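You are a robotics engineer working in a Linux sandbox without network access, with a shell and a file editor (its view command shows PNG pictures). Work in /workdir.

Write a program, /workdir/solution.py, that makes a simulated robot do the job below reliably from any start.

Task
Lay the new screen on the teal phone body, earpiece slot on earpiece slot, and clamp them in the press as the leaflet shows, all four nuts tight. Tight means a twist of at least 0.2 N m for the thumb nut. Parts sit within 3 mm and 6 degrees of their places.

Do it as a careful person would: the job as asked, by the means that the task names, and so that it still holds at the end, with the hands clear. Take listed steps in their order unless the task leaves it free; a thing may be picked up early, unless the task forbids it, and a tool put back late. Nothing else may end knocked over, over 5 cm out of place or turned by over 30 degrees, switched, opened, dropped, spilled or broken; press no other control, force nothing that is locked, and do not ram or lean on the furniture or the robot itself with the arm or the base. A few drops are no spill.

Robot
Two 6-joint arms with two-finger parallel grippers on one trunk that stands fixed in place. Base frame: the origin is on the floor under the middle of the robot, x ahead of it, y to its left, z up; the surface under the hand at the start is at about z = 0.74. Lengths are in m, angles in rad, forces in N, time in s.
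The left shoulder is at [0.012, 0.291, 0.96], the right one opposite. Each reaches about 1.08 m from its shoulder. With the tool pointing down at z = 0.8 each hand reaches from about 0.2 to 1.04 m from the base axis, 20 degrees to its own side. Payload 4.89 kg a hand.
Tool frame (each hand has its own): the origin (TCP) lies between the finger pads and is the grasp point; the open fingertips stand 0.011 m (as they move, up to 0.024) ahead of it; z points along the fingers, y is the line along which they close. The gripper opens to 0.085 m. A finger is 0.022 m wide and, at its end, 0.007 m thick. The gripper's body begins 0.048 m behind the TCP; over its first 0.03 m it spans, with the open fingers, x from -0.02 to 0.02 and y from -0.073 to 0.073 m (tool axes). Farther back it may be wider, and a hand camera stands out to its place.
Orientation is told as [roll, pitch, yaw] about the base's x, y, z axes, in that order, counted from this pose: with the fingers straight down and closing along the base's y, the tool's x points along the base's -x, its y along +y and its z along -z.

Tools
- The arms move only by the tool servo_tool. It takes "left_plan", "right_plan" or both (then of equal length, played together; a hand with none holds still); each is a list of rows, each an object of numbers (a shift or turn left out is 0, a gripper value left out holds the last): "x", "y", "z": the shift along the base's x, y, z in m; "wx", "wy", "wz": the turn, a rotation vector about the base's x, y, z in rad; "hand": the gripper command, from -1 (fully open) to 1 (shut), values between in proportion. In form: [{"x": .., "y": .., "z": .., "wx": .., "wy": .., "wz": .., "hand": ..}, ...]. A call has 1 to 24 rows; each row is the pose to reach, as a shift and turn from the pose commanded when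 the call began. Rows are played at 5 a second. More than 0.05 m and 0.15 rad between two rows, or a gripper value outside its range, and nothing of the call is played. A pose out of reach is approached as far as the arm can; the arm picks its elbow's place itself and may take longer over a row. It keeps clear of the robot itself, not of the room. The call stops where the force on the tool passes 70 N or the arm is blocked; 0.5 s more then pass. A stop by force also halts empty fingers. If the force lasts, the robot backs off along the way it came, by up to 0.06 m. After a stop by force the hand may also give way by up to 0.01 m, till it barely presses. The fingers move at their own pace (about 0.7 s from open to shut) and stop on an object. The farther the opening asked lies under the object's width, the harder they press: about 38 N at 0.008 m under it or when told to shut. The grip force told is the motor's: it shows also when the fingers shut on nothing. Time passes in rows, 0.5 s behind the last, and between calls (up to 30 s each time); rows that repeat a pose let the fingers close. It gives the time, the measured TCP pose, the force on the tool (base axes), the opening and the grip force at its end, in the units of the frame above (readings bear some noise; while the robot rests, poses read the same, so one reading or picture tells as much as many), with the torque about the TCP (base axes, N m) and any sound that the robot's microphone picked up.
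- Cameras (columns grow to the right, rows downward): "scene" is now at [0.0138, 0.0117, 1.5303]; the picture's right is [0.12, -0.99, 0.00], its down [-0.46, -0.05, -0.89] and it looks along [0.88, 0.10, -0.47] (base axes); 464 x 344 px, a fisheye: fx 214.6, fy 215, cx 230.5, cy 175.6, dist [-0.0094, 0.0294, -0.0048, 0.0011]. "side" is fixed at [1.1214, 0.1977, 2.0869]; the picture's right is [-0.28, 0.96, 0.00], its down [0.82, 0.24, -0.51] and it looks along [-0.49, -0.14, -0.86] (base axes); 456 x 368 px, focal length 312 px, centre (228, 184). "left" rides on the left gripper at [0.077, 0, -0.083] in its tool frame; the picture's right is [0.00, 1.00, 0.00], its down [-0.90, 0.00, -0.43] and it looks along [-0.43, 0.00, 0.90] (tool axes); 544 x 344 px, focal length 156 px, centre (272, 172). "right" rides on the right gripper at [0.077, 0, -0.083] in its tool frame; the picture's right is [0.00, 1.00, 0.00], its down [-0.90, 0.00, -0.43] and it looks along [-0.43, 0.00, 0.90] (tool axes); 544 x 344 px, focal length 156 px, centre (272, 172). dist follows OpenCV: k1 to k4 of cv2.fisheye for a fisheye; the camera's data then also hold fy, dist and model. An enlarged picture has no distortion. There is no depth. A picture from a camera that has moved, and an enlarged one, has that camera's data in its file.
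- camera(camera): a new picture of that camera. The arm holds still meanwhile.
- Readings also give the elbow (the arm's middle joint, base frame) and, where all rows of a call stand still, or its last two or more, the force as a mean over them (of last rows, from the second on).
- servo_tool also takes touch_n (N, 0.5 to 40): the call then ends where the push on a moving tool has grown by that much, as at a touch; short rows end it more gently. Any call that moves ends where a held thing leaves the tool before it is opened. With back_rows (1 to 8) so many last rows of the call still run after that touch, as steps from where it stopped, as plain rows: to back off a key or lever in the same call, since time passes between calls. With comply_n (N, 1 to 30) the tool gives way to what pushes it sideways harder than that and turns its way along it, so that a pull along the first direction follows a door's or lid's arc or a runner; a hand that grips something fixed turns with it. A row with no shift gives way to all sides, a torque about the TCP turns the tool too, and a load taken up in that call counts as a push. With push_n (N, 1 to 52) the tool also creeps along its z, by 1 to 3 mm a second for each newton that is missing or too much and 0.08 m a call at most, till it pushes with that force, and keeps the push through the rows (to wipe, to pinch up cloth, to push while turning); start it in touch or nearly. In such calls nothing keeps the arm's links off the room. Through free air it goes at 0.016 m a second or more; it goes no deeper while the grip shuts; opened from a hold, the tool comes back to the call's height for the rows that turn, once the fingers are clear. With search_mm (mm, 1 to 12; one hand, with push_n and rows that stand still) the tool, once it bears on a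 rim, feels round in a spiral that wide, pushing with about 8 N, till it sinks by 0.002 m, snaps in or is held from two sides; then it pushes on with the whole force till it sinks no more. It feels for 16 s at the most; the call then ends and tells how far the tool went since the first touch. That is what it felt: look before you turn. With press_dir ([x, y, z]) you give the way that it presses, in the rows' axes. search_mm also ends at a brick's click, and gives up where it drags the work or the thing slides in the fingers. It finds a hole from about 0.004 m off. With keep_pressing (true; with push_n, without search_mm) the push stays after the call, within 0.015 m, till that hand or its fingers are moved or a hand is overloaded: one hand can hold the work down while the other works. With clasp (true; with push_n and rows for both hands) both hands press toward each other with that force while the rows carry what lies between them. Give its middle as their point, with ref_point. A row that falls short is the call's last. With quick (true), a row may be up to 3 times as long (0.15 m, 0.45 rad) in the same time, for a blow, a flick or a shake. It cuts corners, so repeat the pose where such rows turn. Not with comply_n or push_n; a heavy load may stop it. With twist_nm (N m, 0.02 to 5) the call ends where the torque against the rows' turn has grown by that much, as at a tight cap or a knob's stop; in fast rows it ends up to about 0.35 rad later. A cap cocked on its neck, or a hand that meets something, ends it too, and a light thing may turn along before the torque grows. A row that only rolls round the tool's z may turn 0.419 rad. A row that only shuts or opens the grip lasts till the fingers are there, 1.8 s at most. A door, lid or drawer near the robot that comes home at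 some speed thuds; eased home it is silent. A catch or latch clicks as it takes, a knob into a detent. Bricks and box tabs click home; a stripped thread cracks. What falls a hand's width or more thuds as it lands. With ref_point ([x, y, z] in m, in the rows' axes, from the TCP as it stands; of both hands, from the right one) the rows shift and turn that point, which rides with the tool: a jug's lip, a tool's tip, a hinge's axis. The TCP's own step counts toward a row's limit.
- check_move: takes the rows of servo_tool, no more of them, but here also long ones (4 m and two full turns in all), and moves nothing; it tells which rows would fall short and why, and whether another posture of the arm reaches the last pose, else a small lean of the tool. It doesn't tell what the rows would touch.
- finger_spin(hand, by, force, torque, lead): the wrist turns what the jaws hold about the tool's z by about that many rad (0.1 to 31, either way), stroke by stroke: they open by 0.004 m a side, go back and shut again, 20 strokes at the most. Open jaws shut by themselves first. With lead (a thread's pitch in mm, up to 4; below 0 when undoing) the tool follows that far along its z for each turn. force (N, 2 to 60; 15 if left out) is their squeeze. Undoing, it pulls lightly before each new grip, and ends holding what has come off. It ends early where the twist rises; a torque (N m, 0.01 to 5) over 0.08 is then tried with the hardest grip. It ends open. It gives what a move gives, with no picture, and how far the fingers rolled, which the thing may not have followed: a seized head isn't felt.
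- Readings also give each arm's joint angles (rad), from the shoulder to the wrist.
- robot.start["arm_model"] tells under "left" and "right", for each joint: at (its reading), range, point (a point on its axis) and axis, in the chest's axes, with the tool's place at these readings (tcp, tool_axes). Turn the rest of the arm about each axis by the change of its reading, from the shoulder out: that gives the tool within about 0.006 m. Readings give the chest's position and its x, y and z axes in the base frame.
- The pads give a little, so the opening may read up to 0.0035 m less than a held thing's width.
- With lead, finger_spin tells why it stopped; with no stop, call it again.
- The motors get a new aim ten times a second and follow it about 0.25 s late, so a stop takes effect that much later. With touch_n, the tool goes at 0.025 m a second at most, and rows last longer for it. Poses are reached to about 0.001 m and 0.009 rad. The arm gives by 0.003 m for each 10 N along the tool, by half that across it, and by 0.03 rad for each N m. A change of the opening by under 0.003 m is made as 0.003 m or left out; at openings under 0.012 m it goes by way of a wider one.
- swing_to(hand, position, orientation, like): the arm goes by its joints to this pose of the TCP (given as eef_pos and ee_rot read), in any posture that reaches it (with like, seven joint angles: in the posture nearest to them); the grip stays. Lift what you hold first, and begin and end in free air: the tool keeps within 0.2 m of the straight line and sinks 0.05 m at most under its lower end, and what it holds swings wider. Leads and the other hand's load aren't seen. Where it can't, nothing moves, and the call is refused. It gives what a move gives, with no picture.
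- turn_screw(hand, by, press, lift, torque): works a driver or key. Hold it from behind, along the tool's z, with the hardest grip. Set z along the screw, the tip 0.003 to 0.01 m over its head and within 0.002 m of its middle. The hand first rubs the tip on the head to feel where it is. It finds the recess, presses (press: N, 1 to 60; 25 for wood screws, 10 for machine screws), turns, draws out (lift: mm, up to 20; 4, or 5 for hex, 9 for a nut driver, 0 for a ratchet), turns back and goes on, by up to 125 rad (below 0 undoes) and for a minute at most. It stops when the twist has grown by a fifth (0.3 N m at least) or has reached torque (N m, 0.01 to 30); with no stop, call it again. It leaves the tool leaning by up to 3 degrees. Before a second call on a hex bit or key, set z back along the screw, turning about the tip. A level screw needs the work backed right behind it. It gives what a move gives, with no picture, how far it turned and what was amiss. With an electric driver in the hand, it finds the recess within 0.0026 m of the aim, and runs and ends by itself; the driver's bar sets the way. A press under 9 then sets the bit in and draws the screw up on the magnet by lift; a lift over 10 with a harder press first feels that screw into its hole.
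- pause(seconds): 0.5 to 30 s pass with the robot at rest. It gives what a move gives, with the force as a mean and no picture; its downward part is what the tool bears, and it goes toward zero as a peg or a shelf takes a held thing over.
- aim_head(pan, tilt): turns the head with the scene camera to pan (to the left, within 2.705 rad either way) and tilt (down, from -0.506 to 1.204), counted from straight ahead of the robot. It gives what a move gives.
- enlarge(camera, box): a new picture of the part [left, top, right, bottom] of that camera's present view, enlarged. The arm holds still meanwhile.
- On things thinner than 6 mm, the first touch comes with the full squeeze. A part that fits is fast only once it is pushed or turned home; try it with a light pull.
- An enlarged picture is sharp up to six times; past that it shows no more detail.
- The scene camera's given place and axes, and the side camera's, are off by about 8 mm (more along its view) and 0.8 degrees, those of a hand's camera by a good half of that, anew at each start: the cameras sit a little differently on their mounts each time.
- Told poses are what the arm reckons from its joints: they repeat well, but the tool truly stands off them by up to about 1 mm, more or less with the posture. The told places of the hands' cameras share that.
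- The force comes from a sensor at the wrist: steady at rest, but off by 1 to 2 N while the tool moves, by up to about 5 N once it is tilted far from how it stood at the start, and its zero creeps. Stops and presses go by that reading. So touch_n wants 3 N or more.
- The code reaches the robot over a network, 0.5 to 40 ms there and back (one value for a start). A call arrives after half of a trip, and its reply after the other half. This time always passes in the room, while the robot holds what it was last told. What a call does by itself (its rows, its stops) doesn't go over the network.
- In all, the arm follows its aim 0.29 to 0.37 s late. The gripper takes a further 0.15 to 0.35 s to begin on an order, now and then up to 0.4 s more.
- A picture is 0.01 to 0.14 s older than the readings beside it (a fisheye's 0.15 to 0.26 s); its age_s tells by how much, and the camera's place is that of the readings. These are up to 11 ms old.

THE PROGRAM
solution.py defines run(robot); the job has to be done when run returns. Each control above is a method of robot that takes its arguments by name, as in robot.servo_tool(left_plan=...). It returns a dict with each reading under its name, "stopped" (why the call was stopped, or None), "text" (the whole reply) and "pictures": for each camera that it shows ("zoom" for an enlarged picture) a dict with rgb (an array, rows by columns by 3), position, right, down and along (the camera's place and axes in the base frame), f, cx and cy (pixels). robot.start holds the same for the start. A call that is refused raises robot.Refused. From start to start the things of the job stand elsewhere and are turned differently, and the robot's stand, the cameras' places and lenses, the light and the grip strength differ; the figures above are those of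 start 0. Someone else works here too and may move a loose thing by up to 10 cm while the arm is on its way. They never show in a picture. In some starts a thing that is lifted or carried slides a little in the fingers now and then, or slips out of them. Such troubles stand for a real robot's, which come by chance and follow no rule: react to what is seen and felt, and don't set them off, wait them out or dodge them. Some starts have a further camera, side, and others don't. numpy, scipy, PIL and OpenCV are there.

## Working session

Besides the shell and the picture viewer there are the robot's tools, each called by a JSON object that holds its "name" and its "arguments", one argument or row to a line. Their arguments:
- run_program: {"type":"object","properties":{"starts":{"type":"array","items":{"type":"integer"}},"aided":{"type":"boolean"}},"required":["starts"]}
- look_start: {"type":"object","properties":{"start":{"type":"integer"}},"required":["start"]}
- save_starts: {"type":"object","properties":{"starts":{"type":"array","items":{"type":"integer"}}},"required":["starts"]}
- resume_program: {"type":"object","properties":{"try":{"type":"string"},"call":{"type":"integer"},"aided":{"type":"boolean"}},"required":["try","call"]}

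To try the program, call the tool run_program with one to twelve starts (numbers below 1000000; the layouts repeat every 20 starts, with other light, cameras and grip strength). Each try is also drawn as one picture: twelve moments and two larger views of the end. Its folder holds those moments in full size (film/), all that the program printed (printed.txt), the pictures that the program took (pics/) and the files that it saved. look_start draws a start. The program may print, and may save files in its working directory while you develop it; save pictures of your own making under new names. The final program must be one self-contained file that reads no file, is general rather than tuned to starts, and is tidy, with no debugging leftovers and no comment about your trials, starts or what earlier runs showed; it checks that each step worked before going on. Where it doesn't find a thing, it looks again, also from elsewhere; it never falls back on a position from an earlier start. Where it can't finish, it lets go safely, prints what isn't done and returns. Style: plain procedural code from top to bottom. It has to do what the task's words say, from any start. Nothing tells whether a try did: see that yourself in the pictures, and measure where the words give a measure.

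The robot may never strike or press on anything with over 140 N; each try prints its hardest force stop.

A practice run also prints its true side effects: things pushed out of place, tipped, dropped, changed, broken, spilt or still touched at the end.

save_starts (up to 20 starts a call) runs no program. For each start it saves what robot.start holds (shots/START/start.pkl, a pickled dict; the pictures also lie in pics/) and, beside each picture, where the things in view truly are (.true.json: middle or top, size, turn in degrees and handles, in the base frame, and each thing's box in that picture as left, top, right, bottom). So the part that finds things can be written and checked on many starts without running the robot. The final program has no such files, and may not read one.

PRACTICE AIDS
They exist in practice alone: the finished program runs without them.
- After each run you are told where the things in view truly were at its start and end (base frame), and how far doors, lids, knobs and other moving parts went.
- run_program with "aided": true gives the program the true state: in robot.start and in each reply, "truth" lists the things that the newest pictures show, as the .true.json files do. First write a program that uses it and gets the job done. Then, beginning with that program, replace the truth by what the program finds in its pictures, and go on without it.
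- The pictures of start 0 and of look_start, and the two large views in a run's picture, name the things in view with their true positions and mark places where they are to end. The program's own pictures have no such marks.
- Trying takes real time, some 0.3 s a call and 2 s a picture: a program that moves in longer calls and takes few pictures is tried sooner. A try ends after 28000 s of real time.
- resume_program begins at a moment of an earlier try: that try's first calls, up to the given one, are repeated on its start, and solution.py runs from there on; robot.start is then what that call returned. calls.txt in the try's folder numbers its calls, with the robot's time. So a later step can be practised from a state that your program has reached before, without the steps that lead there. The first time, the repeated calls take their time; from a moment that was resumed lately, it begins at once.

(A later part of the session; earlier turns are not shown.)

```bash
cd /workdir && python3 - <<'P'
import ast,re,collections
src=open('solution.py').read()
t=ast.parse(src)
names=collections.Counter(n.id for n in ast.walk(t) if isinstance(n,ast.Name) and isinstance(n.ctx,ast.Load))
for n in t.body:
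    if isinstance(n,(ast.FunctionDef,ast.ClassDef)) and not names[n.name]: print('unused def',n.name)
    if isinstance(n,ast.Assign):
        for x in ast.walk(n):
            if isinstance(x,ast.Name) and isinstance(x.ctx,ast.Store) and not names[x.id]: print('unused const',x.id)
    if isinstance(n,(ast.Import,ast.ImportFrom)):
        for a in n.names:
            nm=a.asname or a.name
            if not names[nm]: print('unused import',nm)
for f in ast.walk(t):
    if isinstance(f,ast.FunctionDef):
        loads={x.id for x in ast.walk(f) if isinstance(x,ast.Name) and isinstance(x.ctx,ast.Load)}
        for x in ast.walk(f):
            if isinstance(x,ast.Name) and isinstance(x.ctx,ast.Store) and x.id not in loads and x.id!='_': print('unused local',f.name,x.id,x.lineno)
        for a in f.args.args:
            if a.arg not in loads: print('unused arg',f.name,a.arg)
import builtins
defined=set(dir(builtins))
for x in ast.walk(t):
    if isinstance(x,ast.Name) and isinstance(x.ctx,ast.Store): defined.add(x.id)
    if isinstance(x,(ast.FunctionDef,ast.ClassDef)): defined.add(x.name)
    if isinstance(x,ast.arg): defined.add(x.arg)
    if isinstance(x,ast.alias): defined.add(x.asname or x.name)
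    if isinstance(x,ast.ExceptHandler) and x.name: defined.add(x.name)
print('undefined',[n for n in names if n not in defined])
print(max(len(l) for l in src.splitlines()))
P
grep -n -i "start [0-9]\|trial\|earlier\|practice\|tried\| runs\b" solution.py; sed -n 1560,1683p solution.py
```

```text
unused const _
unused def run
unused arg beside _
undefined []
126
5:its x runs along its length, toward the earpiece on the body and the screen.
1183:            best = max(best, (fitted, quality - 0.1 * (kind not in LAYERS)), key=lambda tried: tried[1])
1234:        tried = fit_loose(views, kind, place)
1235:        if tried[1] > best[1] + 0.03:
1236:            best = tried
1390:            tried = fit([view], kind, place @ pose(shift), slack, 0.003)
1391:            if tried[1] > best[1] + 0.07:
1392:                best = tried
        widths.append((opening_now(), yaw_of(hand_now())))
    set_opening(opening_for("nut"))
    narrowest = min(widths)[0]
    yaw = [yaw for width, yaw in widths if width < narrowest + 0.0001][-1]
    move(around_nut(x, y, yaw - 0.04))
    set_opening(0.0)
    twists = [0.0]
    while holding("nut") and len(twists) < 16 and max(twists) < TWIST_WANTED and opening_now() < narrowest + 0.0015:
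        turn_hand(0.05)
        twists.append(arm["reply"]["right_ft_torque"][2] - zero)
    set_opening(opening_for("nut"))
    return max(twists)


def screw_down():
    """Run the nut between the fingers down its stud. True once it is felt to be tight."""
    for strokes in (1,) + (3,) * 9:
        stopped = call("finger_spin", hand="right", by=2.6 * strokes, torque=0.08, lead=PITCH_MM)["stopped"]
        if opening_now() < SIZE["nut"][1] - 0.006:
            break
        move(around_nut(*hand_now()[:2, 3], yaw_of(hand_now())))
        if stopped and tighten() > TWIST_NEEDED:
            return True
    return False


def regrip_nut(thing):
    """Put the open fingers round a nut that is on its stud."""
    hand = around_nut(*thing["pose"][:2, 3], 0.0)
    return travel(at_height(hand, travel_height() + 0.005), opening_for("nut")) and lower(hand, 0.0) < 0.002


# ----------------------------------------------------------------- the job

def next_loose(kind):
    """The part of this kind to take next, or None if none is known."""
    things = [thing for thing in bench["loose"] if thing["kind"] == kind]
    return min(things, default=None, key=lambda thing: (
        not on_press(thing["pose"]), len(things) > 1 and choose_grip(thing) is None, apart(thing["pose"], bench["base"])))


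def bring(thing):
    """Take a thing to its seat, or to where it can be taken better. False if the hand has no room."""
    plan = choose_grip(thing)
    if plan is None:
        return push(thing)
    kind, (grip, goal) = thing["kind"], plan
    held = pick(thing, grip, on_press(goal))
    if held is None or not holding(kind):
        bench["failed"].append(thing["pose"] @ grip)
    elif not on_press(goal):
        set_aside(thing, held, goal)
    else:
        goal = goal @ flat_pose(0, 0, 0, yaw_of(grip) if kind in BORE else 0.0)
        if put(thing, held, inverse(bench["base"]) @ goal) and kind == "nut":
            thing["tight"] = screw_down()
    let_go(opening_for(kind, grip))
    return True


def assemble(kind):
    """Do one step of the leaflet. A part counts as placed once it is seen in its seat."""
    misses = 0
    for _ in range(14 + 6 * len(SEATS[kind])):
        thing = next_loose(kind)
        if thing is None or not locate(thing, misses):
            if thing is not None and not thing.get("handled"):
                bench["mistaken"].append((kind, thing["pose"]))
            survey(misses)
            misses += 1
            continue
        thing["handled"] = True
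        if thing["kind"] == "bar on edge":
            tip_over(thing)
            continue
        seat = seat_under(kind, thing["pose"], 0.004 if kind == "sleeve" else 0.0025)
        if seat is not None and (kind != "nut" or thing.get("tight")):
            bench["loose"] = [other for other in bench["loose"] if other is not thing]
            bench["placed"].append((kind, seat))
            if not free_seats(kind):
                return
        elif kind == "nut" and seat_under(kind, thing["pose"], 0.009) is not None:
            thing["tight"] = regrip_nut(thing) and screw_down()
            let_go(opening_for(kind))
        elif not bring(thing):
            misses += 1
            continue
        misses = 0
    raise Trouble(f"the {kind} is not in its place")


def check_plate():
    """Look whether the plate is still in its seat, and put it right if it is not."""
    bench["placed"] = [(kind, seat) for kind, seat in bench["placed"] if kind != "plate"]
    bench["loose"].append({"kind": "plate", "pose": bench["base"] @ free_seats("plate")[0], "handled": True})
    assemble("plate")


def put_back():
    """Set down whatever is still held where it was taken from."""
    if arm["taken at"] is not None:
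        travel(at_height(arm["taken at"], travel_height() + 0.005))
        lower(arm["taken at"])
        set_opening(min(opening_now() + 0.01, WIDEST))


def run(robot):
    arm.update({"robot": robot, "reply": robot.start, "taken at": None})
    arm["camera"] = inverse(hand_now()) @ told_camera(robot.start["pictures"]["right"])
    bench.update(table=0.74, mount=np.zeros(6), white=np.zeros(3), wall=-0.62, leaflet=([0.0], [2.0]),
                 loose=[], placed=[], rests=[], mistaken=[], failed=[])
    try:
        get_ready()
        for kind in LAYERS + ("sleeve",):
            assemble(kind)
        check_plate()
        assemble("bar")
        assemble("nut")
        print("Done: the screen is clamped and all four nuts are tight.")
    except (Trouble, robot.Refused) as trouble:
        missing = ", ".join(kind for kind in SEATS if free_seats(kind))
        print(f"Not done: {trouble}. Still to be fitted: {missing}.")
        put_back()
    rise(bench["table"] + 0.2)
```

{"name": "run_program", "arguments": {
  "starts": [400,401,402,403,404,405,406,407,408,409,410,411]
}}

```text
start 400: the program ran to its end; ended at 1441 s after 552 calls; force stops 0; side effects: none; picture: runs/036_start400/film.png
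truly, at the start (base frame, m): press base middle [0.85, -0.184, 0.766], turned -82.0 degrees; silicone bed middle [0.74, 0.017, 0.758], turned -86.0 degrees; bare phone body middle [0.83, 0.024, 0.76], turned -86.0 degrees; new screen middle [0.92, 0.031, 0.757], turned -86.0 degrees; soft pad middle [0.81, -0.38, 0.758], turned -93.0 degrees; pressure plate middle [0.9, -0.385, 0.759], turned -93.0 degrees; clamp bar middle [0.656, -0.36, 0.744], turned 170.0 degrees; clamp bar middle [0.716, -0.417, 0.744], turned 7.0 degrees; stop sleeve middle [0.713, -0.121, 0.751], turned -172.0 degrees; stop sleeve middle [0.656, -0.131, 0.751], turned -125.0 degrees; stop sleeve middle [0.679, -0.252, 0.751], turned 78.0 degrees; stop sleeve middle [0.959, -0.088, 0.751], turned -86.0 degrees; thumb nut middle [0.653, -0.033, 0.747], turned -108.0 degrees; thumb nut middle [0.998, -0.22, 0.747], turned 161.0 degrees; thumb nut middle [0.699, -0.168, 0.747], turned -17.0 degrees; thumb nut middle [0.736, -0.244, 0.747], turned -5.0 degrees
truly, at the end (base frame, m): press base middle [0.849, -0.184, 0.766], turned -82.0 degrees; silicone bed middle [0.849, -0.184, 0.756], turned 98.0 degrees; bare phone body middle [0.849, -0.184, 0.762], turned -83.0 degrees; new screen middle [0.849, -0.184, 0.765], turned -83.0 degrees; soft pad middle [0.849, -0.183, 0.768], turned -82.0 degrees; pressure plate middle [0.849, -0.184, 0.773], turned -83.0 degrees; clamp bar middle [0.855, -0.223, 0.781], turned 98.0 degrees; clamp bar middle [0.843, -0.145, 0.781], turned -82.0 degrees; stop sleeve middle [0.8, -0.15, 0.765], turned -160.0 degrees; stop sleeve middle [0.888, -0.138, 0.765], turned -111.0 degrees; stop sleeve middle [0.811, -0.229, 0.765], turned 75.0 degrees; stop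 sleeve middle [0.898, -0.217, 0.765], turned -70.0 degrees; thumb nut middle [0.887, -0.138, 0.792], turned -154.0 degrees; thumb nut middle [0.811, -0.229, 0.792], turned 51.0 degrees; thumb nut middle [0.8, -0.15, 0.792], turned -99.0 degrees; thumb nut middle [0.898, -0.218, 0.792], turned -18.0 degrees
Done: the screen is clamped and all four nuts are tight.

start 401: the program ran to its end; ended at 1379 s after 535 calls; force stops 0; side effects: none; picture: runs/036_start401/film.png
truly, at the start (base frame, m): press base middle [0.724, -0.181, 0.766], turned -97.0 degrees; silicone bed middle [0.66, 0.009, 0.758], turned -93.0 degrees; bare phone body middle [0.75, 0.004, 0.76], turned -93.0 degrees; new screen middle [0.84, -0.001, 0.757], turned -93.0 degrees; soft pad middle [0.759, -0.409, 0.758], turned -93.0 degrees; pressure plate middle [0.849, -0.414, 0.759], turned -93.0 degrees; clamp bar middle [0.679, -0.463, 0.744], turned -3.0 degrees; clamp bar middle [0.557, -0.367, 0.744], turned 13.0 degrees; stop sleeve middle [0.576, 0.017, 0.751], turned 122.0 degrees; stop sleeve middle [0.616, -0.387, 0.751], turned 171.0 degrees; stop sleeve middle [0.625, -0.109, 0.751], turned -7.0 degrees; stop sleeve middle [0.853, -0.281, 0.751], turned -28.0 degrees; thumb nut middle [0.583, -0.09, 0.747], turned -2.0 degrees; thumb nut middle [0.661, -0.32, 0.747], turned -177.0 degrees; thumb nut middle [0.604, -0.151, 0.747], turned 74.0 degrees; thumb nut middle [0.592, -0.264, 0.747], turned -4.0 degrees
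truly, at the end (base frame, m): press base middle [0.724, -0.181, 0.766], turned -97.0 degrees; silicone bed middle [0.724, -0.182, 0.756], turned -97.0 degrees; bare phone body middle [0.723, -0.182, 0.762], turned -97.0 degrees; new screen middle [0.724, -0.182, 0.765], turned -97.0 degrees; soft pad middle [0.724, -0.181, 0.768], turned -97.0 degrees; pressure plate middle [0.724, -0.181, 0.773], turned -97.0 degrees; clamp bar middle [0.729, -0.142, 0.781], turned 82.0 degrees; clamp bar middle [0.718, -0.221, 0.781], turned 83.0 degrees; stop sleeve middle [0.772, -0.147, 0.765], turned 86.0 degrees; stop sleeve middle [0.675, -0.215, 0.765], turned 146.0 degrees; stop sleeve middle [0.763, -0.226, 0.765], turned -39.0 degrees; thumb nut middle [0.772, -0.147, 0.792], turned -37.0 degrees; thumb nut middle [0.685, -0.136, 0.792], turned -118.0 degrees; thumb nut middle [0.763, -0.226, 0.792], turned 44.0 degrees; thumb nut middle [0.675, -0.216, 0.792], turned -125.0 degrees; long parts rest middle [0.75, 0.004, 0.748], turned -93.0 degrees
Done: the screen is clamped and all four nuts are tight.

start 402: the program ran to its end; ended at 1394 s after 514 calls; force stops 0; side effects: none; picture: runs/036_start402/film.png
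truly, at the start (base frame, m): press base middle [0.661, -0.184, 0.766], turned -89.0 degrees; silicone bed middle [0.562, 0.029, 0.758], turned -92.0 degrees; bare phone body middle [0.652, 0.026, 0.76], turned -92.0 degrees; new screen middle [0.742, 0.024, 0.757], turned -92.0 degrees; soft pad middle [0.648, -0.404, 0.758], turned -90.0 degrees; pressure plate middle [0.738, -0.404, 0.759], turned -90.0 degrees; clamp bar middle [0.57, -0.408, 0.744], turned 0.0 degrees; clamp bar middle [0.49, -0.411, 0.744], turned -2.0 degrees; stop sleeve middle [0.567, -0.324, 0.751], turned -179.0 degrees; stop sleeve middle [0.493, -0.002, 0.751], turned -34.0 degrees; stop sleeve middle [0.475, -0.316, 0.751], turned 122.0 degrees; stop sleeve middle [0.445, 0.012, 0.751], turned 171.0 degrees; thumb nut middle [0.763, -0.175, 0.747], turned -85.0 degrees; thumb nut middle [0.556, -0.241, 0.747], turned -7.0 degrees; thumb nut middle [0.438, -0.224, 0.747], turned 45.0 degrees; thumb nut middle [0.531, -0.17, 0.747], turned -99.0 degrees
truly, at the end (base frame, m): press base middle [0.66, -0.185, 0.766], turned -89.0 degrees; silicone bed middle [0.66, -0.185, 0.756], turned -89.0 degrees; bare phone body middle [0.659, -0.185, 0.762], turned -89.0 degrees; new screen middle [0.66, -0.185, 0.765], turned -89.0 degrees; soft pad middle [0.66, -0.185, 0.768], turned 91.0 degrees; pressure plate middle [0.66, -0.185, 0.773], turned 91.0 degrees; clamp bar middle [0.661, -0.225, 0.781], turned 91.0 degrees; clamp bar middle [0.659, -0.146, 0.781], turned 91.0 degrees; stop sleeve middle [0.705, -0.224, 0.765], turned -177.0 degrees; stop sleeve middle [0.617, -0.226, 0.765], turned -32.0 degrees; stop sleeve middle [0.615, -0.145, 0.765], turned 115.0 degrees; stop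 sleeve middle [0.704, -0.144, 0.765], turned 146.0 degrees; thumb nut middle [0.704, -0.224, 0.792], turned -103.0 degrees; thumb nut middle [0.615, -0.145, 0.792], turned 57.0 degrees; thumb nut middle [0.703, -0.144, 0.792], turned 23.0 degrees; thumb nut middle [0.616, -0.225, 0.792], turned 148.0 degrees
Done: the screen is clamped and all four nuts are tight.

start 403: the program ran to its end; ended at 1458 s after 561 calls; force stops 0; side effects: none; picture: runs/036_start403/film.png
truly, at the start (base frame, m): press base middle [0.803, -0.284, 0.766], turned 177.0 degrees; silicone bed middle [0.615, -0.077, 0.758], turned -92.0 degrees; bare phone body middle [0.705, -0.08, 0.76], turned -92.0 degrees; new screen middle [0.795, -0.082, 0.757], turned -92.0 degrees; soft pad middle [0.71, -0.475, 0.758], turned -90.0 degrees; pressure plate middle [0.8, -0.475, 0.759], turned -90.0 degrees; clamp bar middle [0.615, -0.637, 0.744], turned -80.0 degrees; clamp bar middle [0.625, -0.503, 0.744], turned 166.0 degrees; stop sleeve middle [0.876, -0.104, 0.751], turned 146.0 degrees; stop sleeve middle [0.639, -0.357, 0.751], turned -5.0 degrees; stop sleeve middle [0.884, -0.448, 0.751], turned 0.0 degrees; stop sleeve middle [0.641, -0.195, 0.751], turned -57.0 degrees; thumb nut middle [0.627, -0.307, 0.747], turned -104.0 degrees; thumb nut middle [0.541, -0.216, 0.747], turned 27.0 degrees; thumb nut middle [0.562, -0.341, 0.747], turned -71.0 degrees; thumb nut middle [0.539, -0.058, 0.747], turned -51.0 degrees
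truly, at the end (base frame, m): press base middle [0.802, -0.284, 0.766], turned 177.0 degrees; silicone bed middle [0.801, -0.283, 0.756], turned 177.0 degrees; bare phone body middle [0.802, -0.283, 0.762], turned 177.0 degrees; new screen middle [0.801, -0.283, 0.765], turned 177.0 degrees; soft pad middle [0.801, -0.284, 0.768], turned -3.0 degrees; pressure plate middle [0.802, -0.284, 0.773], turned -3.0 degrees; clamp bar middle [0.842, -0.285, 0.781], turned -3.0 degrees; clamp bar middle [0.762, -0.282, 0.781], turned -3.0 degrees; stop sleeve middle [0.839, -0.33, 0.765], turned 61.0 degrees; stop sleeve middle [0.76, -0.325, 0.765], turned -103.0 degrees; stop sleeve middle [0.844, -0.242, 0.765], turned 86.0 degrees; stop sleeve middle [0.764, -0.237, 0.765], turned 23.0 degrees; thumb nut middle [0.759, -0.326, 0.792], turned 161.0 degrees; thumb nut middle [0.764, -0.238, 0.792], turned 54.0 degrees; thumb nut middle [0.844, -0.242, 0.792], turned -96.0 degrees; thumb nut middle [0.839, -0.33, 0.792], turned -111.0 degrees
Done: the screen is clamped and all four nuts are tight.

start 404: the program ran to its end; ended at 1452 s after 524 calls; force stops 0; side effects: none; picture: runs/036_start404/film.png
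truly, at the start (base frame, m): press base middle [0.89, -0.294, 0.766], turned -101.0 degrees; silicone bed middle [0.762, -0.054, 0.758], turned -100.0 degrees; bare phone body middle [0.85, -0.07, 0.76], turned -100.0 degrees; new screen middle [0.939, -0.086, 0.757], turned -100.0 degrees; soft pad middle [0.835, -0.486, 0.758], turned -118.0 degrees; pressure plate middle [0.914, -0.529, 0.759], turned -118.0 degrees; clamp bar middle [0.68, -0.467, 0.744], turned -6.0 degrees; clamp bar middle [0.637, -0.455, 0.744], turned 2.0 degrees; stop sleeve middle [0.728, -0.392, 0.751], turned 14.0 degrees; stop sleeve middle [0.749, -0.309, 0.751], turned -90.0 degrees; stop sleeve middle [0.692, -0.21, 0.751], turned -150.0 degrees; stop sleeve middle [0.731, -0.431, 0.751], turned -13.0 degrees; thumb nut middle [0.769, -0.254, 0.747], turned 76.0 degrees; thumb nut middle [0.665, -0.106, 0.747], turned 55.0 degrees; thumb nut middle [0.672, -0.287, 0.747], turned 80.0 degrees; thumb nut middle [0.682, -0.6, 0.747], turned -64.0 degrees
truly, at the end (base frame, m): press base middle [0.889, -0.293, 0.766], turned -102.0 degrees; silicone bed middle [0.889, -0.293, 0.756], turned -102.0 degrees; bare phone body middle [0.889, -0.293, 0.762], turned -102.0 degrees; new screen middle [0.889, -0.293, 0.765], turned -101.0 degrees; soft pad middle [0.89, -0.293, 0.768], turned -102.0 degrees; pressure plate middle [0.889, -0.293, 0.773], turned -102.0 degrees; clamp bar middle [0.88, -0.332, 0.781], turned 78.0 degrees; clamp bar middle [0.897, -0.254, 0.781], turned 79.0 degrees; stop sleeve middle [0.854, -0.245, 0.765], turned 15.0 degrees; stop sleeve middle [0.924, -0.341, 0.765], turned -102.0 degrees; stop sleeve middle [0.941, -0.263, 0.765], turned -177.0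 degrees; stop sleeve middle [0.838, -0.323, 0.765], turned -36.0 degrees; thumb nut middle [0.924, -0.341, 0.792], turned 31.0 degrees; thumb nut middle [0.838, -0.323, 0.792], turned -103.0 degrees; thumb nut middle [0.854, -0.245, 0.792], turned 134.0 degrees; thumb nut middle [0.94, -0.263, 0.792], turned 3.0 degrees
Done: the screen is clamped and all four nuts are tight.

start 405: the program ran to its end; ended at 1462 s after 532 calls; force stops 0; side effects: none; picture: runs/036_start405/film.png
truly, at the start (base frame, m): press base middle [0.711, -0.278, 0.766], turned -97.0 degrees; silicone bed middle [0.563, -0.091, 0.758], turned -87.0 degrees; bare phone body middle [0.652, -0.087, 0.76], turned -87.0 degrees; new screen middle [0.742, -0.082, 0.757], turned -87.0 degrees; soft pad middle [0.677, -0.484, 0.758], turned -97.0 degrees; pressure plate middle [0.767, -0.496, 0.759], turned -97.0 degrees; clamp bar middle [0.525, -0.444, 0.744], turned 53.0 degrees; clamp bar middle [0.544, -0.6, 0.744], turned 44.0 degrees; stop sleeve middle [0.848, -0.211, 0.751], turned -84.0 degrees; stop sleeve middle [0.513, -0.345, 0.751], turned -122.0 degrees; stop sleeve middle [0.477, -0.163, 0.751], turned 69.0 degrees; stop sleeve middle [0.618, -0.197, 0.751], turned -79.0 degrees; thumb nut middle [0.844, -0.158, 0.747], turned -45.0 degrees; thumb nut middle [0.497, -0.282, 0.747], turned 39.0 degrees; thumb nut middle [0.593, -0.291, 0.747], turned 119.0 degrees; thumb nut middle [0.485, -0.034, 0.747], turned -102.0 degrees
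truly, at the end (base frame, m): press base middle [0.71, -0.278, 0.766], turned -97.0 degrees; silicone bed middle [0.709, -0.278, 0.756], turned -97.0 degrees; bare phone body middle [0.71, -0.278, 0.762], turned -96.0 degrees; new screen middle [0.71, -0.278, 0.765], turned -96.0 degrees; soft pad middle [0.71, -0.278, 0.768], turned 83.0 degrees; pressure plate middle [0.71, -0.277, 0.773], turned 83.0 degrees; clamp bar middle [0.706, -0.318, 0.781], turned 83.0 degrees; clamp bar middle [0.714, -0.237, 0.781], turned 83.0 degrees; stop sleeve middle [0.67, -0.233, 0.765], turned -85.0 degrees; stop sleeve middle [0.662, -0.312, 0.765], turned -117.0 degrees; stop sleeve middle [0.759, -0.244, 0.765], turned 27.0 degrees; stop sleeve middle [0.75, -0.323, 0.765], turned -81.0 degrees; thumb nut middle [0.671, -0.233, 0.792], turned 14.0 degrees; thumb nut middle [0.661, -0.312, 0.792], turned -84.0 degrees; thumb nut middle [0.749, -0.323, 0.792], turned 81.0 degrees; thumb nut middle [0.758, -0.243, 0.792], turned -125.0 degrees
Done: the screen is clamped and all four nuts are tight.

start 406: the program ran to its end; ended at 1410 s after 533 calls; force stops 0; side effects: none; picture: runs/036_start406/film.png
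truly, at the start (base frame, m): press base middle [0.627, -0.181, 0.766], turned -97.0 degrees; silicone bed middle [0.52, 0.015, 0.758], turned -90.0 degrees; bare phone body middle [0.61, 0.015, 0.76], turned -90.0 degrees; new screen middle [0.7, 0.015, 0.757], turned -90.0 degrees; soft pad middle [0.62, -0.399, 0.758], turned -72.0 degrees; pressure plate middle [0.705, -0.371, 0.759], turned -72.0 degrees; clamp bar middle [0.465, -0.398, 0.744], turned -20.0 degrees; clamp bar middle [0.525, -0.343, 0.744], turned -2.0 degrees; stop sleeve middle [0.477, -0.295, 0.751], turned 53.0 degrees; stop sleeve middle [0.531, -0.158, 0.751], turned -51.0 degrees; stop sleeve middle [0.767, 0.012, 0.751], turned 22.0 degrees; stop sleeve middle [0.527, -0.223, 0.751], turned 119.0 degrees; thumb nut middle [0.487, -0.159, 0.747], turned 112.0 degrees; thumb nut middle [0.728, -0.205, 0.747], turned 102.0 degrees; thumb nut middle [0.434, -0.093, 0.747], turned 78.0 degrees; thumb nut middle [0.445, 0.051, 0.747], turned -162.0 degrees
truly, at the end (base frame, m): press base middle [0.626, -0.18, 0.766], turned -97.0 degrees; silicone bed middle [0.626, -0.181, 0.756], turned -97.0 degrees; bare phone body middle [0.626, -0.181, 0.762], turned -97.0 degrees; new screen middle [0.626, -0.181, 0.765], turned -97.0 degrees; soft pad middle [0.625, -0.181, 0.768], turned 83.0 degrees; pressure plate middle [0.626, -0.18, 0.773], turned 83.0 degrees; clamp bar middle [0.63, -0.141, 0.781], turned -97.0 degrees; clamp bar middle [0.622, -0.221, 0.781], turned -97.0 degrees; stop sleeve middle [0.577, -0.215, 0.765], turned 60.0 degrees; stop sleeve middle [0.665, -0.225, 0.765], turned -62.0 degrees; stop sleeve middle [0.675, -0.146, 0.765], turned 15.0 degrees; stop sleeve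 middle [0.587, -0.135, 0.765], turned -78.0 degrees; thumb nut middle [0.587, -0.135, 0.792], turned 138.0 degrees; thumb nut middle [0.665, -0.226, 0.792], turned -75.0 degrees; thumb nut middle [0.577, -0.215, 0.792], turned -65.0 degrees; thumb nut middle [0.674, -0.146, 0.792], turned 23.0 degrees
Done: the screen is clamped and all four nuts are tight.

start 407: the program ran to its end; ended at 1437 s after 535 calls; force stops 0; side effects: none; picture: runs/036_start407/film.png
truly, at the start (base frame, m): press base middle [0.752, -0.168, 0.766], turned -89.0 degrees; silicone bed middle [0.645, 0.028, 0.758], turned -95.0 degrees; bare phone body middle [0.735, 0.02, 0.76], turned -95.0 degrees; new screen middle [0.824, 0.013, 0.757], turned -95.0 degrees; soft pad middle [0.713, -0.379, 0.758], turned -90.0 degrees; pressure plate middle [0.803, -0.379, 0.759], turned -90.0 degrees; clamp bar middle [0.568, -0.419, 0.744], turned 11.0 degrees; clamp bar middle [0.644, -0.44, 0.744], turned -177.0 degrees; stop sleeve middle [0.658, -0.277, 0.751], turned -76.0 degrees; stop sleeve middle [0.883, -0.211, 0.751], turned -151.0 degrees; stop sleeve middle [0.59, -0.305, 0.751], turned 46.0 degrees; stop sleeve middle [0.87, -0.398, 0.751], turned 129.0 degrees; thumb nut middle [0.565, 0.043, 0.747], turned -38.0 degrees; thumb nut middle [0.552, -0.061, 0.747], turned -10.0 degrees; thumb nut middle [0.531, -0.31, 0.747], turned 156.0 degrees; thumb nut middle [0.573, -0.204, 0.747], turned -19.0 degrees
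truly, at the end (base frame, m): press base middle [0.75, -0.168, 0.766], turned -88.0 degrees; silicone bed middle [0.75, -0.169, 0.756], turned -88.0 degrees; bare phone body middle [0.75, -0.168, 0.762], turned -88.0 degrees; new screen middle [0.75, -0.168, 0.765], turned -88.0 degrees; soft pad middle [0.75, -0.168, 0.768], turned 92.0 degrees; pressure plate middle [0.75, -0.168, 0.773], turned 92.0 degrees; clamp bar middle [0.75, -0.209, 0.781], turned -88.0 degrees; clamp bar middle [0.748, -0.129, 0.781], turned -88.0 degrees; stop sleeve middle [0.704, -0.129, 0.765], turned -66.0 degrees; stop sleeve middle [0.795, -0.206, 0.765], turned -160.0 degrees; stop sleeve middle [0.707, -0.209, 0.765], turned 54.0 degrees; stop sleeve middle [0.793, -0.127, 0.765], turned 121.0 degrees; thumb nut middle [0.792, -0.127, 0.792], turned -88.0 degrees; thumb nut middle [0.704, -0.13, 0.792], turned 22.0 degrees; thumb nut middle [0.707, -0.21, 0.792], turned 48.0 degrees; thumb nut middle [0.795, -0.207, 0.792], turned 160.0 degrees
Done: the screen is clamped and all four nuts are tight.

start 408: the program ran to its end; ended at 1514 s after 565 calls; force stops 0; side effects: none; picture: runs/036_start408/film.png
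truly, at the start (base frame, m): press base middle [0.73, -0.164, 0.766], turned -97.0 degrees; silicone bed middle [0.57, 0.015, 0.758], turned -90.0 degrees; bare phone body middle [0.66, 0.015, 0.76], turned -90.0 degrees; new screen middle [0.75, 0.015, 0.757], turned -90.0 degrees; soft pad middle [0.659, -0.387, 0.758], turned -91.0 degrees; pressure plate middle [0.749, -0.388, 0.759], turned -91.0 degrees; clamp bar middle [0.556, -0.492, 0.744], turned -40.0 degrees; clamp bar middle [0.83, -0.36, 0.744], turned -3.0 degrees; stop sleeve middle [0.695, 0.136, 0.751], turned -3.0 degrees; stop sleeve middle [0.825, -0.054, 0.751], turned 179.0 degrees; stop sleeve middle [0.597, -0.262, 0.751], turned -96.0 degrees; stop sleeve middle [0.594, -0.148, 0.751], turned -98.0 degrees; thumb nut middle [0.571, -0.197, 0.747], turned -106.0 degrees; thumb nut middle [0.517, -0.3, 0.747], turned 97.0 degrees; thumb nut middle [0.613, -0.094, 0.747], turned -158.0 degrees; thumb nut middle [0.495, 0.012, 0.747], turned 123.0 degrees
truly, at the end (base frame, m): press base middle [0.729, -0.164, 0.766], turned -97.0 degrees; silicone bed middle [0.729, -0.164, 0.756], turned -97.0 degrees; bare phone body middle [0.729, -0.163, 0.762], turned -97.0 degrees; new screen middle [0.729, -0.163, 0.765], turned -97.0 degrees; soft pad middle [0.729, -0.164, 0.768], turned 83.0 degrees; pressure plate middle [0.729, -0.163, 0.773], turned 83.0 degrees; clamp bar middle [0.733, -0.124, 0.781], turned -97.0 degrees; clamp bar middle [0.724, -0.203, 0.781], turned 83.0 degrees; stop sleeve middle [0.778, -0.13, 0.765], turned -33.0 degrees; stop sleeve middle [0.69, -0.119, 0.765], turned -30.0 degrees; stop sleeve middle [0.681, -0.197, 0.765], turned -109.0 degrees; stop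 sleeve middle [0.767, -0.208, 0.765], turned -111.0 degrees; thumb nut middle [0.69, -0.119, 0.792], turned -52.0 degrees; thumb nut middle [0.777, -0.13, 0.792], turned 85.0 degrees; thumb nut middle [0.767, -0.209, 0.792], turned -6.0 degrees; thumb nut middle [0.68, -0.198, 0.792], turned 2.0 degrees
Done: the screen is clamped and all four nuts are tight.

start 409: the program ran to its end; ended at 1412 s after 511 calls; force stops 0; side effects: none; picture: runs/036_start409/film.png
truly, at the start (base frame, m): press base middle [0.746, -0.17, 0.766], turned -88.0 degrees; silicone bed middle [0.618, 0.032, 0.758], turned -89.0 degrees; bare phone body middle [0.708, 0.034, 0.76], turned -89.0 degrees; new screen middle [0.798, 0.035, 0.757], turned -89.0 degrees; soft pad middle [0.745, -0.416, 0.758], turned -68.0 degrees; pressure plate middle [0.829, -0.382, 0.759], turned -68.0 degrees; clamp bar middle [0.562, -0.406, 0.744], turned 1.0 degrees; clamp bar middle [0.61, -0.398, 0.744], turned 6.0 degrees; stop sleeve middle [0.836, -0.076, 0.751], turned -56.0 degrees; stop sleeve middle [0.558, -0.246, 0.751], turned 74.0 degrees; stop sleeve middle [0.653, -0.344, 0.751], turned 116.0 degrees; stop sleeve middle [0.54, 0.06, 0.751], turned 164.0 degrees; thumb nut middle [0.628, -0.241, 0.747], turned 143.0 degrees; thumb nut middle [0.608, -0.155, 0.747], turned -102.0 degrees; thumb nut middle [0.883, -0.135, 0.747], turned 96.0 degrees; thumb nut middle [0.532, -0.319, 0.747], turned -122.0 degrees
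truly, at the end (base frame, m): press base middle [0.745, -0.169, 0.766], turned -88.0 degrees; silicone bed middle [0.745, -0.17, 0.756], turned -88.0 degrees; bare phone body middle [0.745, -0.169, 0.762], turned -88.0 degrees; new screen middle [0.743, -0.169, 0.766], turned -88.0 degrees; soft pad middle [0.746, -0.17, 0.769], turned -88.0 degrees; pressure plate middle [0.746, -0.169, 0.774], turned 92.0 degrees; clamp bar middle [0.745, -0.13, 0.781], turned 92.0 degrees; clamp bar middle [0.747, -0.209, 0.781], turned 92.0 degrees; stop sleeve middle [0.791, -0.208, 0.765], turned -56.0 degrees; stop sleeve middle [0.702, -0.211, 0.765], turned 65.0 degrees; stop sleeve middle [0.699, -0.13, 0.765], turned 122.0 degrees; stop sleeve middle [0.788, -0.128, 0.765], turned 134.0 degrees; thumb nut middle [0.79, -0.208, 0.792], turned 122.0 degrees; thumb nut middle [0.7, -0.131, 0.792], turned -42.0 degrees; thumb nut middle [0.702, -0.211, 0.792], turned 2.0 degrees; thumb nut middle [0.788, -0.128, 0.792], turned -132.0 degrees
Done: the screen is clamped and all four nuts are tight.

start 410: the program ran to its end; ended at 1506 s after 571 calls; force stops 0; side effects: none; picture: runs/036_start410/film.png
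truly, at the start (base frame, m): press base middle [0.727, -0.224, 0.766], turned 147.0 degrees; silicone bed middle [0.555, -0.003, 0.758], turned -95.0 degrees; bare phone body middle [0.645, -0.011, 0.76], turned -95.0 degrees; new screen middle [0.735, -0.019, 0.757], turned -95.0 degrees; soft pad middle [0.651, -0.434, 0.758], turned -95.0 degrees; pressure plate middle [0.741, -0.441, 0.759], turned -95.0 degrees; clamp bar middle [0.569, -0.564, 0.744], turned 9.0 degrees; clamp bar middle [0.571, -0.4, 0.744], turned 1.0 degrees; stop sleeve middle [0.527, -0.365, 0.751], turned -34.0 degrees; stop sleeve middle [0.532, -0.326, 0.751], turned -32.0 degrees; stop sleeve middle [0.496, -0.151, 0.751], turned 121.0 degrees; stop sleeve middle [0.501, -0.235, 0.751], turned -118.0 degrees; thumb nut middle [0.585, -0.221, 0.747], turned 48.0 degrees; thumb nut middle [0.526, -0.428, 0.747], turned -76.0 degrees; thumb nut middle [0.572, -0.299, 0.747], turned 4.0 degrees; thumb nut middle [0.824, -0.517, 0.747], turned 15.0 degrees
truly, at the end (base frame, m): press base middle [0.726, -0.223, 0.766], turned 146.0 degrees; silicone bed middle [0.725, -0.223, 0.756], turned 146.0 degrees; bare phone body middle [0.726, -0.223, 0.762], turned 146.0 degrees; new screen middle [0.727, -0.222, 0.766], turned 147.0 degrees; soft pad middle [0.725, -0.223, 0.769], turned -34.0 degrees; pressure plate middle [0.726, -0.224, 0.774], turned -34.0 degrees; clamp bar middle [0.758, -0.246, 0.781], turned 147.0 degrees; clamp bar middle [0.692, -0.202, 0.781], turned 146.0 degrees; stop sleeve middle [0.668, -0.238, 0.765], turned -150.0 degrees; stop sleeve middle [0.735, -0.282, 0.765], turned -143.0 degrees; stop sleeve middle [0.716, -0.164, 0.765], turned 148.0 degrees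; stop sleeve middle [0.784, -0.209, 0.765], turned -58.0 degrees; thumb nut middle [0.668, -0.238, 0.792], turned -67.0 degrees; thumb nut middle [0.717, -0.165, 0.792], turned -41.0 degrees; thumb nut middle [0.783, -0.209, 0.792], turned -22.0 degrees; thumb nut middle [0.735, -0.282, 0.792], turned 9.0 degrees
Done: the screen is clamped and all four nuts are tight.

start 411: the program ran to its end; ended at 1419 s after 512 calls; force stops 0; side effects: none; picture: runs/036_start411/film.png
truly, at the start (base frame, m): press base middle [0.745, -0.216, 0.766], turned -5.0 degrees; silicone bed middle [0.62, 0.015, 0.758], turned -90.0 degrees; bare phone body middle [0.71, 0.015, 0.76], turned -90.0 degrees; new screen middle [0.8, 0.015, 0.757], turned -90.0 degrees; soft pad middle [0.741, -0.4, 0.758], turned -91.0 degrees; pressure plate middle [0.831, -0.401, 0.759], turned -91.0 degrees; clamp bar middle [0.584, -0.346, 0.744], turned 4.0 degrees; clamp bar middle [0.636, -0.352, 0.744], turned 16.0 degrees; stop sleeve middle [0.632, -0.165, 0.751], turned -138.0 degrees; stop sleeve middle [0.722, -0.112, 0.751], turned 51.0 degrees; stop sleeve middle [0.593, -0.247, 0.751], turned 45.0 degrees; thumb nut middle [0.614, -0.117, 0.747], turned -112.0 degrees; thumb nut middle [0.534, -0.032, 0.747], turned 149.0 degrees; thumb nut middle [0.528, 0.05, 0.747], turned -78.0 degrees; thumb nut middle [0.589, -0.18, 0.747], turned 16.0 degrees; slim plug middle [0.608, 0.158, 0.743], turned 90.0 degrees
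truly, at the end (base frame, m): press base middle [0.743, -0.215, 0.766], turned -4.0 degrees; silicone bed middle [0.743, -0.215, 0.756], turned 176.0 degrees; bare phone body middle [0.743, -0.214, 0.762], turned -4.0 degrees; new screen middle [0.743, -0.214, 0.765], turned -4.0 degrees; soft pad middle [0.743, -0.215, 0.768], turned -4.0 degrees; pressure plate middle [0.744, -0.215, 0.773], turned -4.0 degrees; clamp bar middle [0.704, -0.212, 0.781], turned 176.0 degrees; clamp bar middle [0.783, -0.218, 0.781], turned 175.0 degrees; stop sleeve middle [0.701, -0.256, 0.765], turned 121.0 degrees; stop sleeve middle [0.707, -0.169, 0.765], turned 71.0 degrees; stop sleeve middle [0.787, -0.174, 0.765], turned 141.0 degrees; stop sleeve middle [0.779, -0.261, 0.765], turned -50.0 degrees; thumb nut middle [0.7, -0.256, 0.792], turned 132.0 degrees; thumb nut middle [0.78, -0.262, 0.792], turned 84.0 degrees; thumb nut middle [0.707, -0.168, 0.792], turned 132.0 degrees; thumb nut middle [0.787, -0.174, 0.792], turned -9.0 degrees
Done: the screen is clamped and all four nuts are tight.
```

View /workdir/runs/036_start409/film.png

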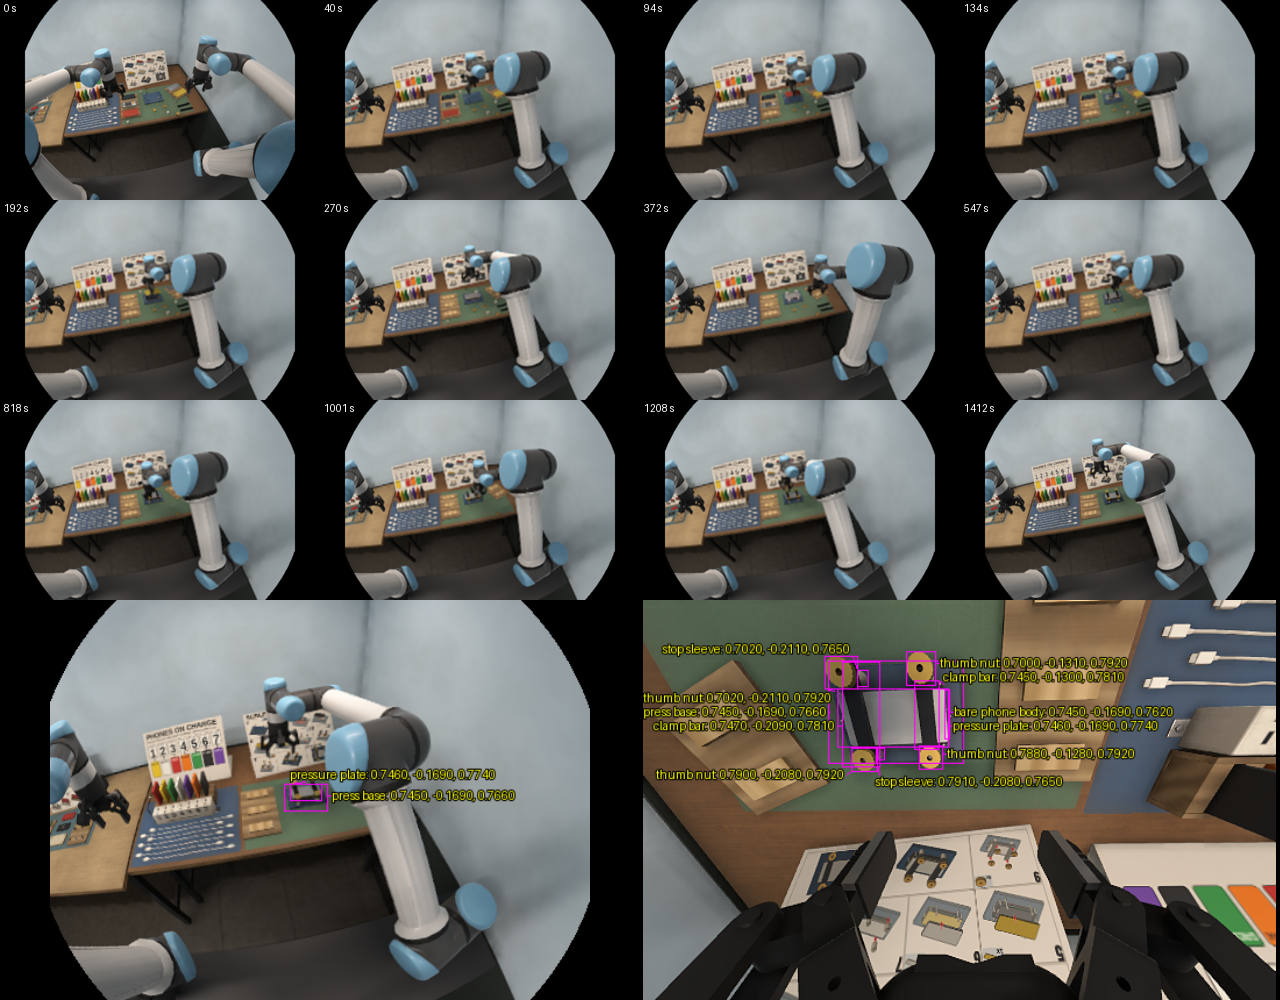

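```bash
cd /workdir; ls runs/036_start409 runs/036_start409/film; ls runs/036_start409/pics | grep png | head -60 | tr '\n' ' '; sed -n 1,130p runs/036_start409/calls.txt | tr '\n' ';'; cat dev/show.py
```

```text
runs/036_start409:
calls.txt
film
film.png
pics
printed.txt
solution.py

runs/036_start409/film:
00_0s.png
01_40s.png
02_94s.png
03_134s.png
04_192s.png
05_270s.png
06_372s.png
07_547s.png
08_818s.png
09_1001s.png
10_1208s.png
11_1412s.png
000_left.png 000_right.png 000_scene.png 000_side.png 003_right.png 006_zoom.png 014_zoom.png 016_zoom.png 019_zoom.png 023_zoom.png 027_zoom.png 029_zoom.png 032_zoom.png 034_zoom.png 036_zoom.png 039_zoom.png 041_zoom.png 043_zoom.png 046_zoom.png 048_zoom.png 054_zoom.png 057_zoom.png 058_zoom.png 063_zoom.png 069_zoom.png 071_zoom.png 072_zoom.png 074_zoom.png 077_zoom.png 082_zoom.png 085_zoom.png 086_zoom.png 092_zoom.png 097_zoom.png 099_zoom.png 100_zoom.png 103_zoom.png 105_zoom.png 110_zoom.png 113_zoom.png 114_zoom.png 119_zoom.png 124_zoom.png 126_zoom.png 127_zoom.png 129_zoom.png 131_zoom.png 136_zoom.png 140_zoom.png 141_zoom.png 144_zoom.png 149_zoom.png 151_zoom.png 152_zoom.png 154_zoom.png 156_zoom.png 161_zoom.png 165_zoom.png 166_zoom.png 172_zoom.png 1 2.3 s servo_tool;2 4.4 s servo_tool;3 4.4 s camera;4 7.0 s servo_tool;5 7.1 s enlarge;6 11.1 s servo_tool;7 15.8 s servo_tool;8 17.1 s servo_tool;9 18.3 s servo_tool;10 22.2 s servo_tool;11 22.3 s enlarge;12 25.5 s servo_tool;13 25.5 s enlarge;14 28.7 s servo_tool;15 28.8 s enlarge;16 33.6 s servo_tool;17 34.5 s servo_tool;18 34.5 s enlarge;19 39.3 s servo_tool;20 40.4 s servo_tool;21 40.4 s enlarge;22 43.6 s servo_tool;23 43.6 s enlarge;24 47.1 s servo_tool;25 47.1 s enlarge;26 49.8 s servo_tool;27 49.9 s enlarge;28 52.0 s servo_tool;29 52.0 s enlarge;30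 54.9 s servo_tool;31 55.0 s enlarge;32 57.1 s servo_tool;33 57.1 s enlarge;34 59.6 s servo_tool;35 59.6 s enlarge;36 76.6 s servo_tool;37 76.6 s enlarge;38 78.3 s servo_tool;39 78.3 s enlarge;40 82.5 s servo_tool;41 86.8 s servo_tool;42 88.7 s servo_tool;43 88.8 s enlarge;44 90.4 s servo_tool;45 92.9 s servo_tool;46 92.9 s enlarge;47 93.0 s enlarge;48 94.0 s servo_tool;49 94.9 s servo_tool;50 98.4 s servo_tool;51 98.4 s enlarge;52 99.8 s servo_tool;53 101.3 s servo_tool;54 105.2 s servo_tool;55 105.2 s enlarge;56 106.9 s servo_tool;57 106.9 s enlarge;58 107.0 s enlarge;59 109.1 s servo_tool;60 109.2 s enlarge;61 110.9 s servo_tool;62 110.9 s enlarge;63 115.1 s servo_tool;64 119.2 s servo_tool;65 121.2 s servo_tool;66 121.3 s enlarge;67 122.9 s servo_tool;68 125.2 s servo_tool;69 125.3 s enlarge;70 125.4 s enlarge;71 126.4 s servo_tool;72 127.3 s servo_tool;73 128.2 s servo_tool;74 131.5 s servo_tool;75 131.6 s enlarge;76 132.9 s servo_tool;77 134.4 s servo_tool;78 138.3 s servo_tool;79 138.4 s enlarge;80 140.1 s servo_tool;81 140.1 s enlarge;82 140.1 s enlarge;83 142.4 s servo_tool;84 142.4 s enlarge;85 144.1 s servo_tool;86 144.2 s enlarge;87 148.3 s servo_tool;88 152.6 s servo_tool;89 154.8 s servo_tool;90 154.8 s enlarge;91 156.4 s servo_tool;92 158.7 s servo_tool;93 158.8 s enlarge;94 158.9 s enlarge;95 159.9 s servo_tool;96 160.8 s servo_tool;97 163.7 s servo_tool;98 163.7 s enlarge;99 165.2 s servo_tool;100 166.5 s servo_tool;101 170.4 s servo_tool;102 170.5 s enlarge;103 172.2 s servo_tool;104 172.2 s enlarge;105 172.3 s enlarge;106 175.3 s servo_tool;107 175.3 s enlarge;108 177.0 s servo_tool;109 177.0 s enlarge;110 181.7 s servo_tool;111 186.0 s servo_tool;112 188.1 s servo_tool;113 188.2 s enlarge;114 190.0 s servo_tool;115 192.5 s servo_tool;116 192.5 s enlarge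;117 192.6 s enlarge;118 193.6 s servo_tool;119 196.5 s servo_tool;120 196.5 s enlarge;121 197.8 s servo_tool;122 199.1 s servo_tool;123 203.0 s servo_tool;124 203.1 s enlarge;125 204.8 s servo_tool;126 204.8 s enlarge;127 204.9 s enlarge;128 207.6 s servo_tool;129 207.6 s enlarge;130 209.3 s servo_tool;from common import *
def load(run):
    d=pickle.load(open(glob.glob(f'/workdir/runs/{run}*/dbg.pkl')[0],'rb'))
    V={}
    for v in d['views']:
        v['raw']=cv2.imdecode(v['png'],1); v['rgb']=cv2.GaussianBlur(v['raw'].astype(np.float32),(0,0),0.7); V[v['n']]=v
    bench.update(d['bench'])
    return V,d['fits']
if __name__=='__main__':
    V,F=load(sys.argv[1]); ims=[]
    for n in map(int,sys.argv[2:]):
        n=min(V,key=lambda k:abs(k-n)); v=V[n]; im=v['raw'].copy()
        for f in F:
            if f['n']==n:
                draw(v,f['kind'],f['pose'],im)
                if f['kind']=='base':
                    for st in STUDS:
                        u=project(v,apply(f['pose'],[*st,STUD_TOP])); cv2.circle(im,(int(u[0]*8),int(u[1]*8)),8,(255,0,0),-1,cv2.LINE_AA,3)
        cv2.putText(im,str(n),(3,16),0,0.6,(255,255,0),2); ims.append(im)
    grid(ims,3 if len(ims)!=4 else 2)
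```

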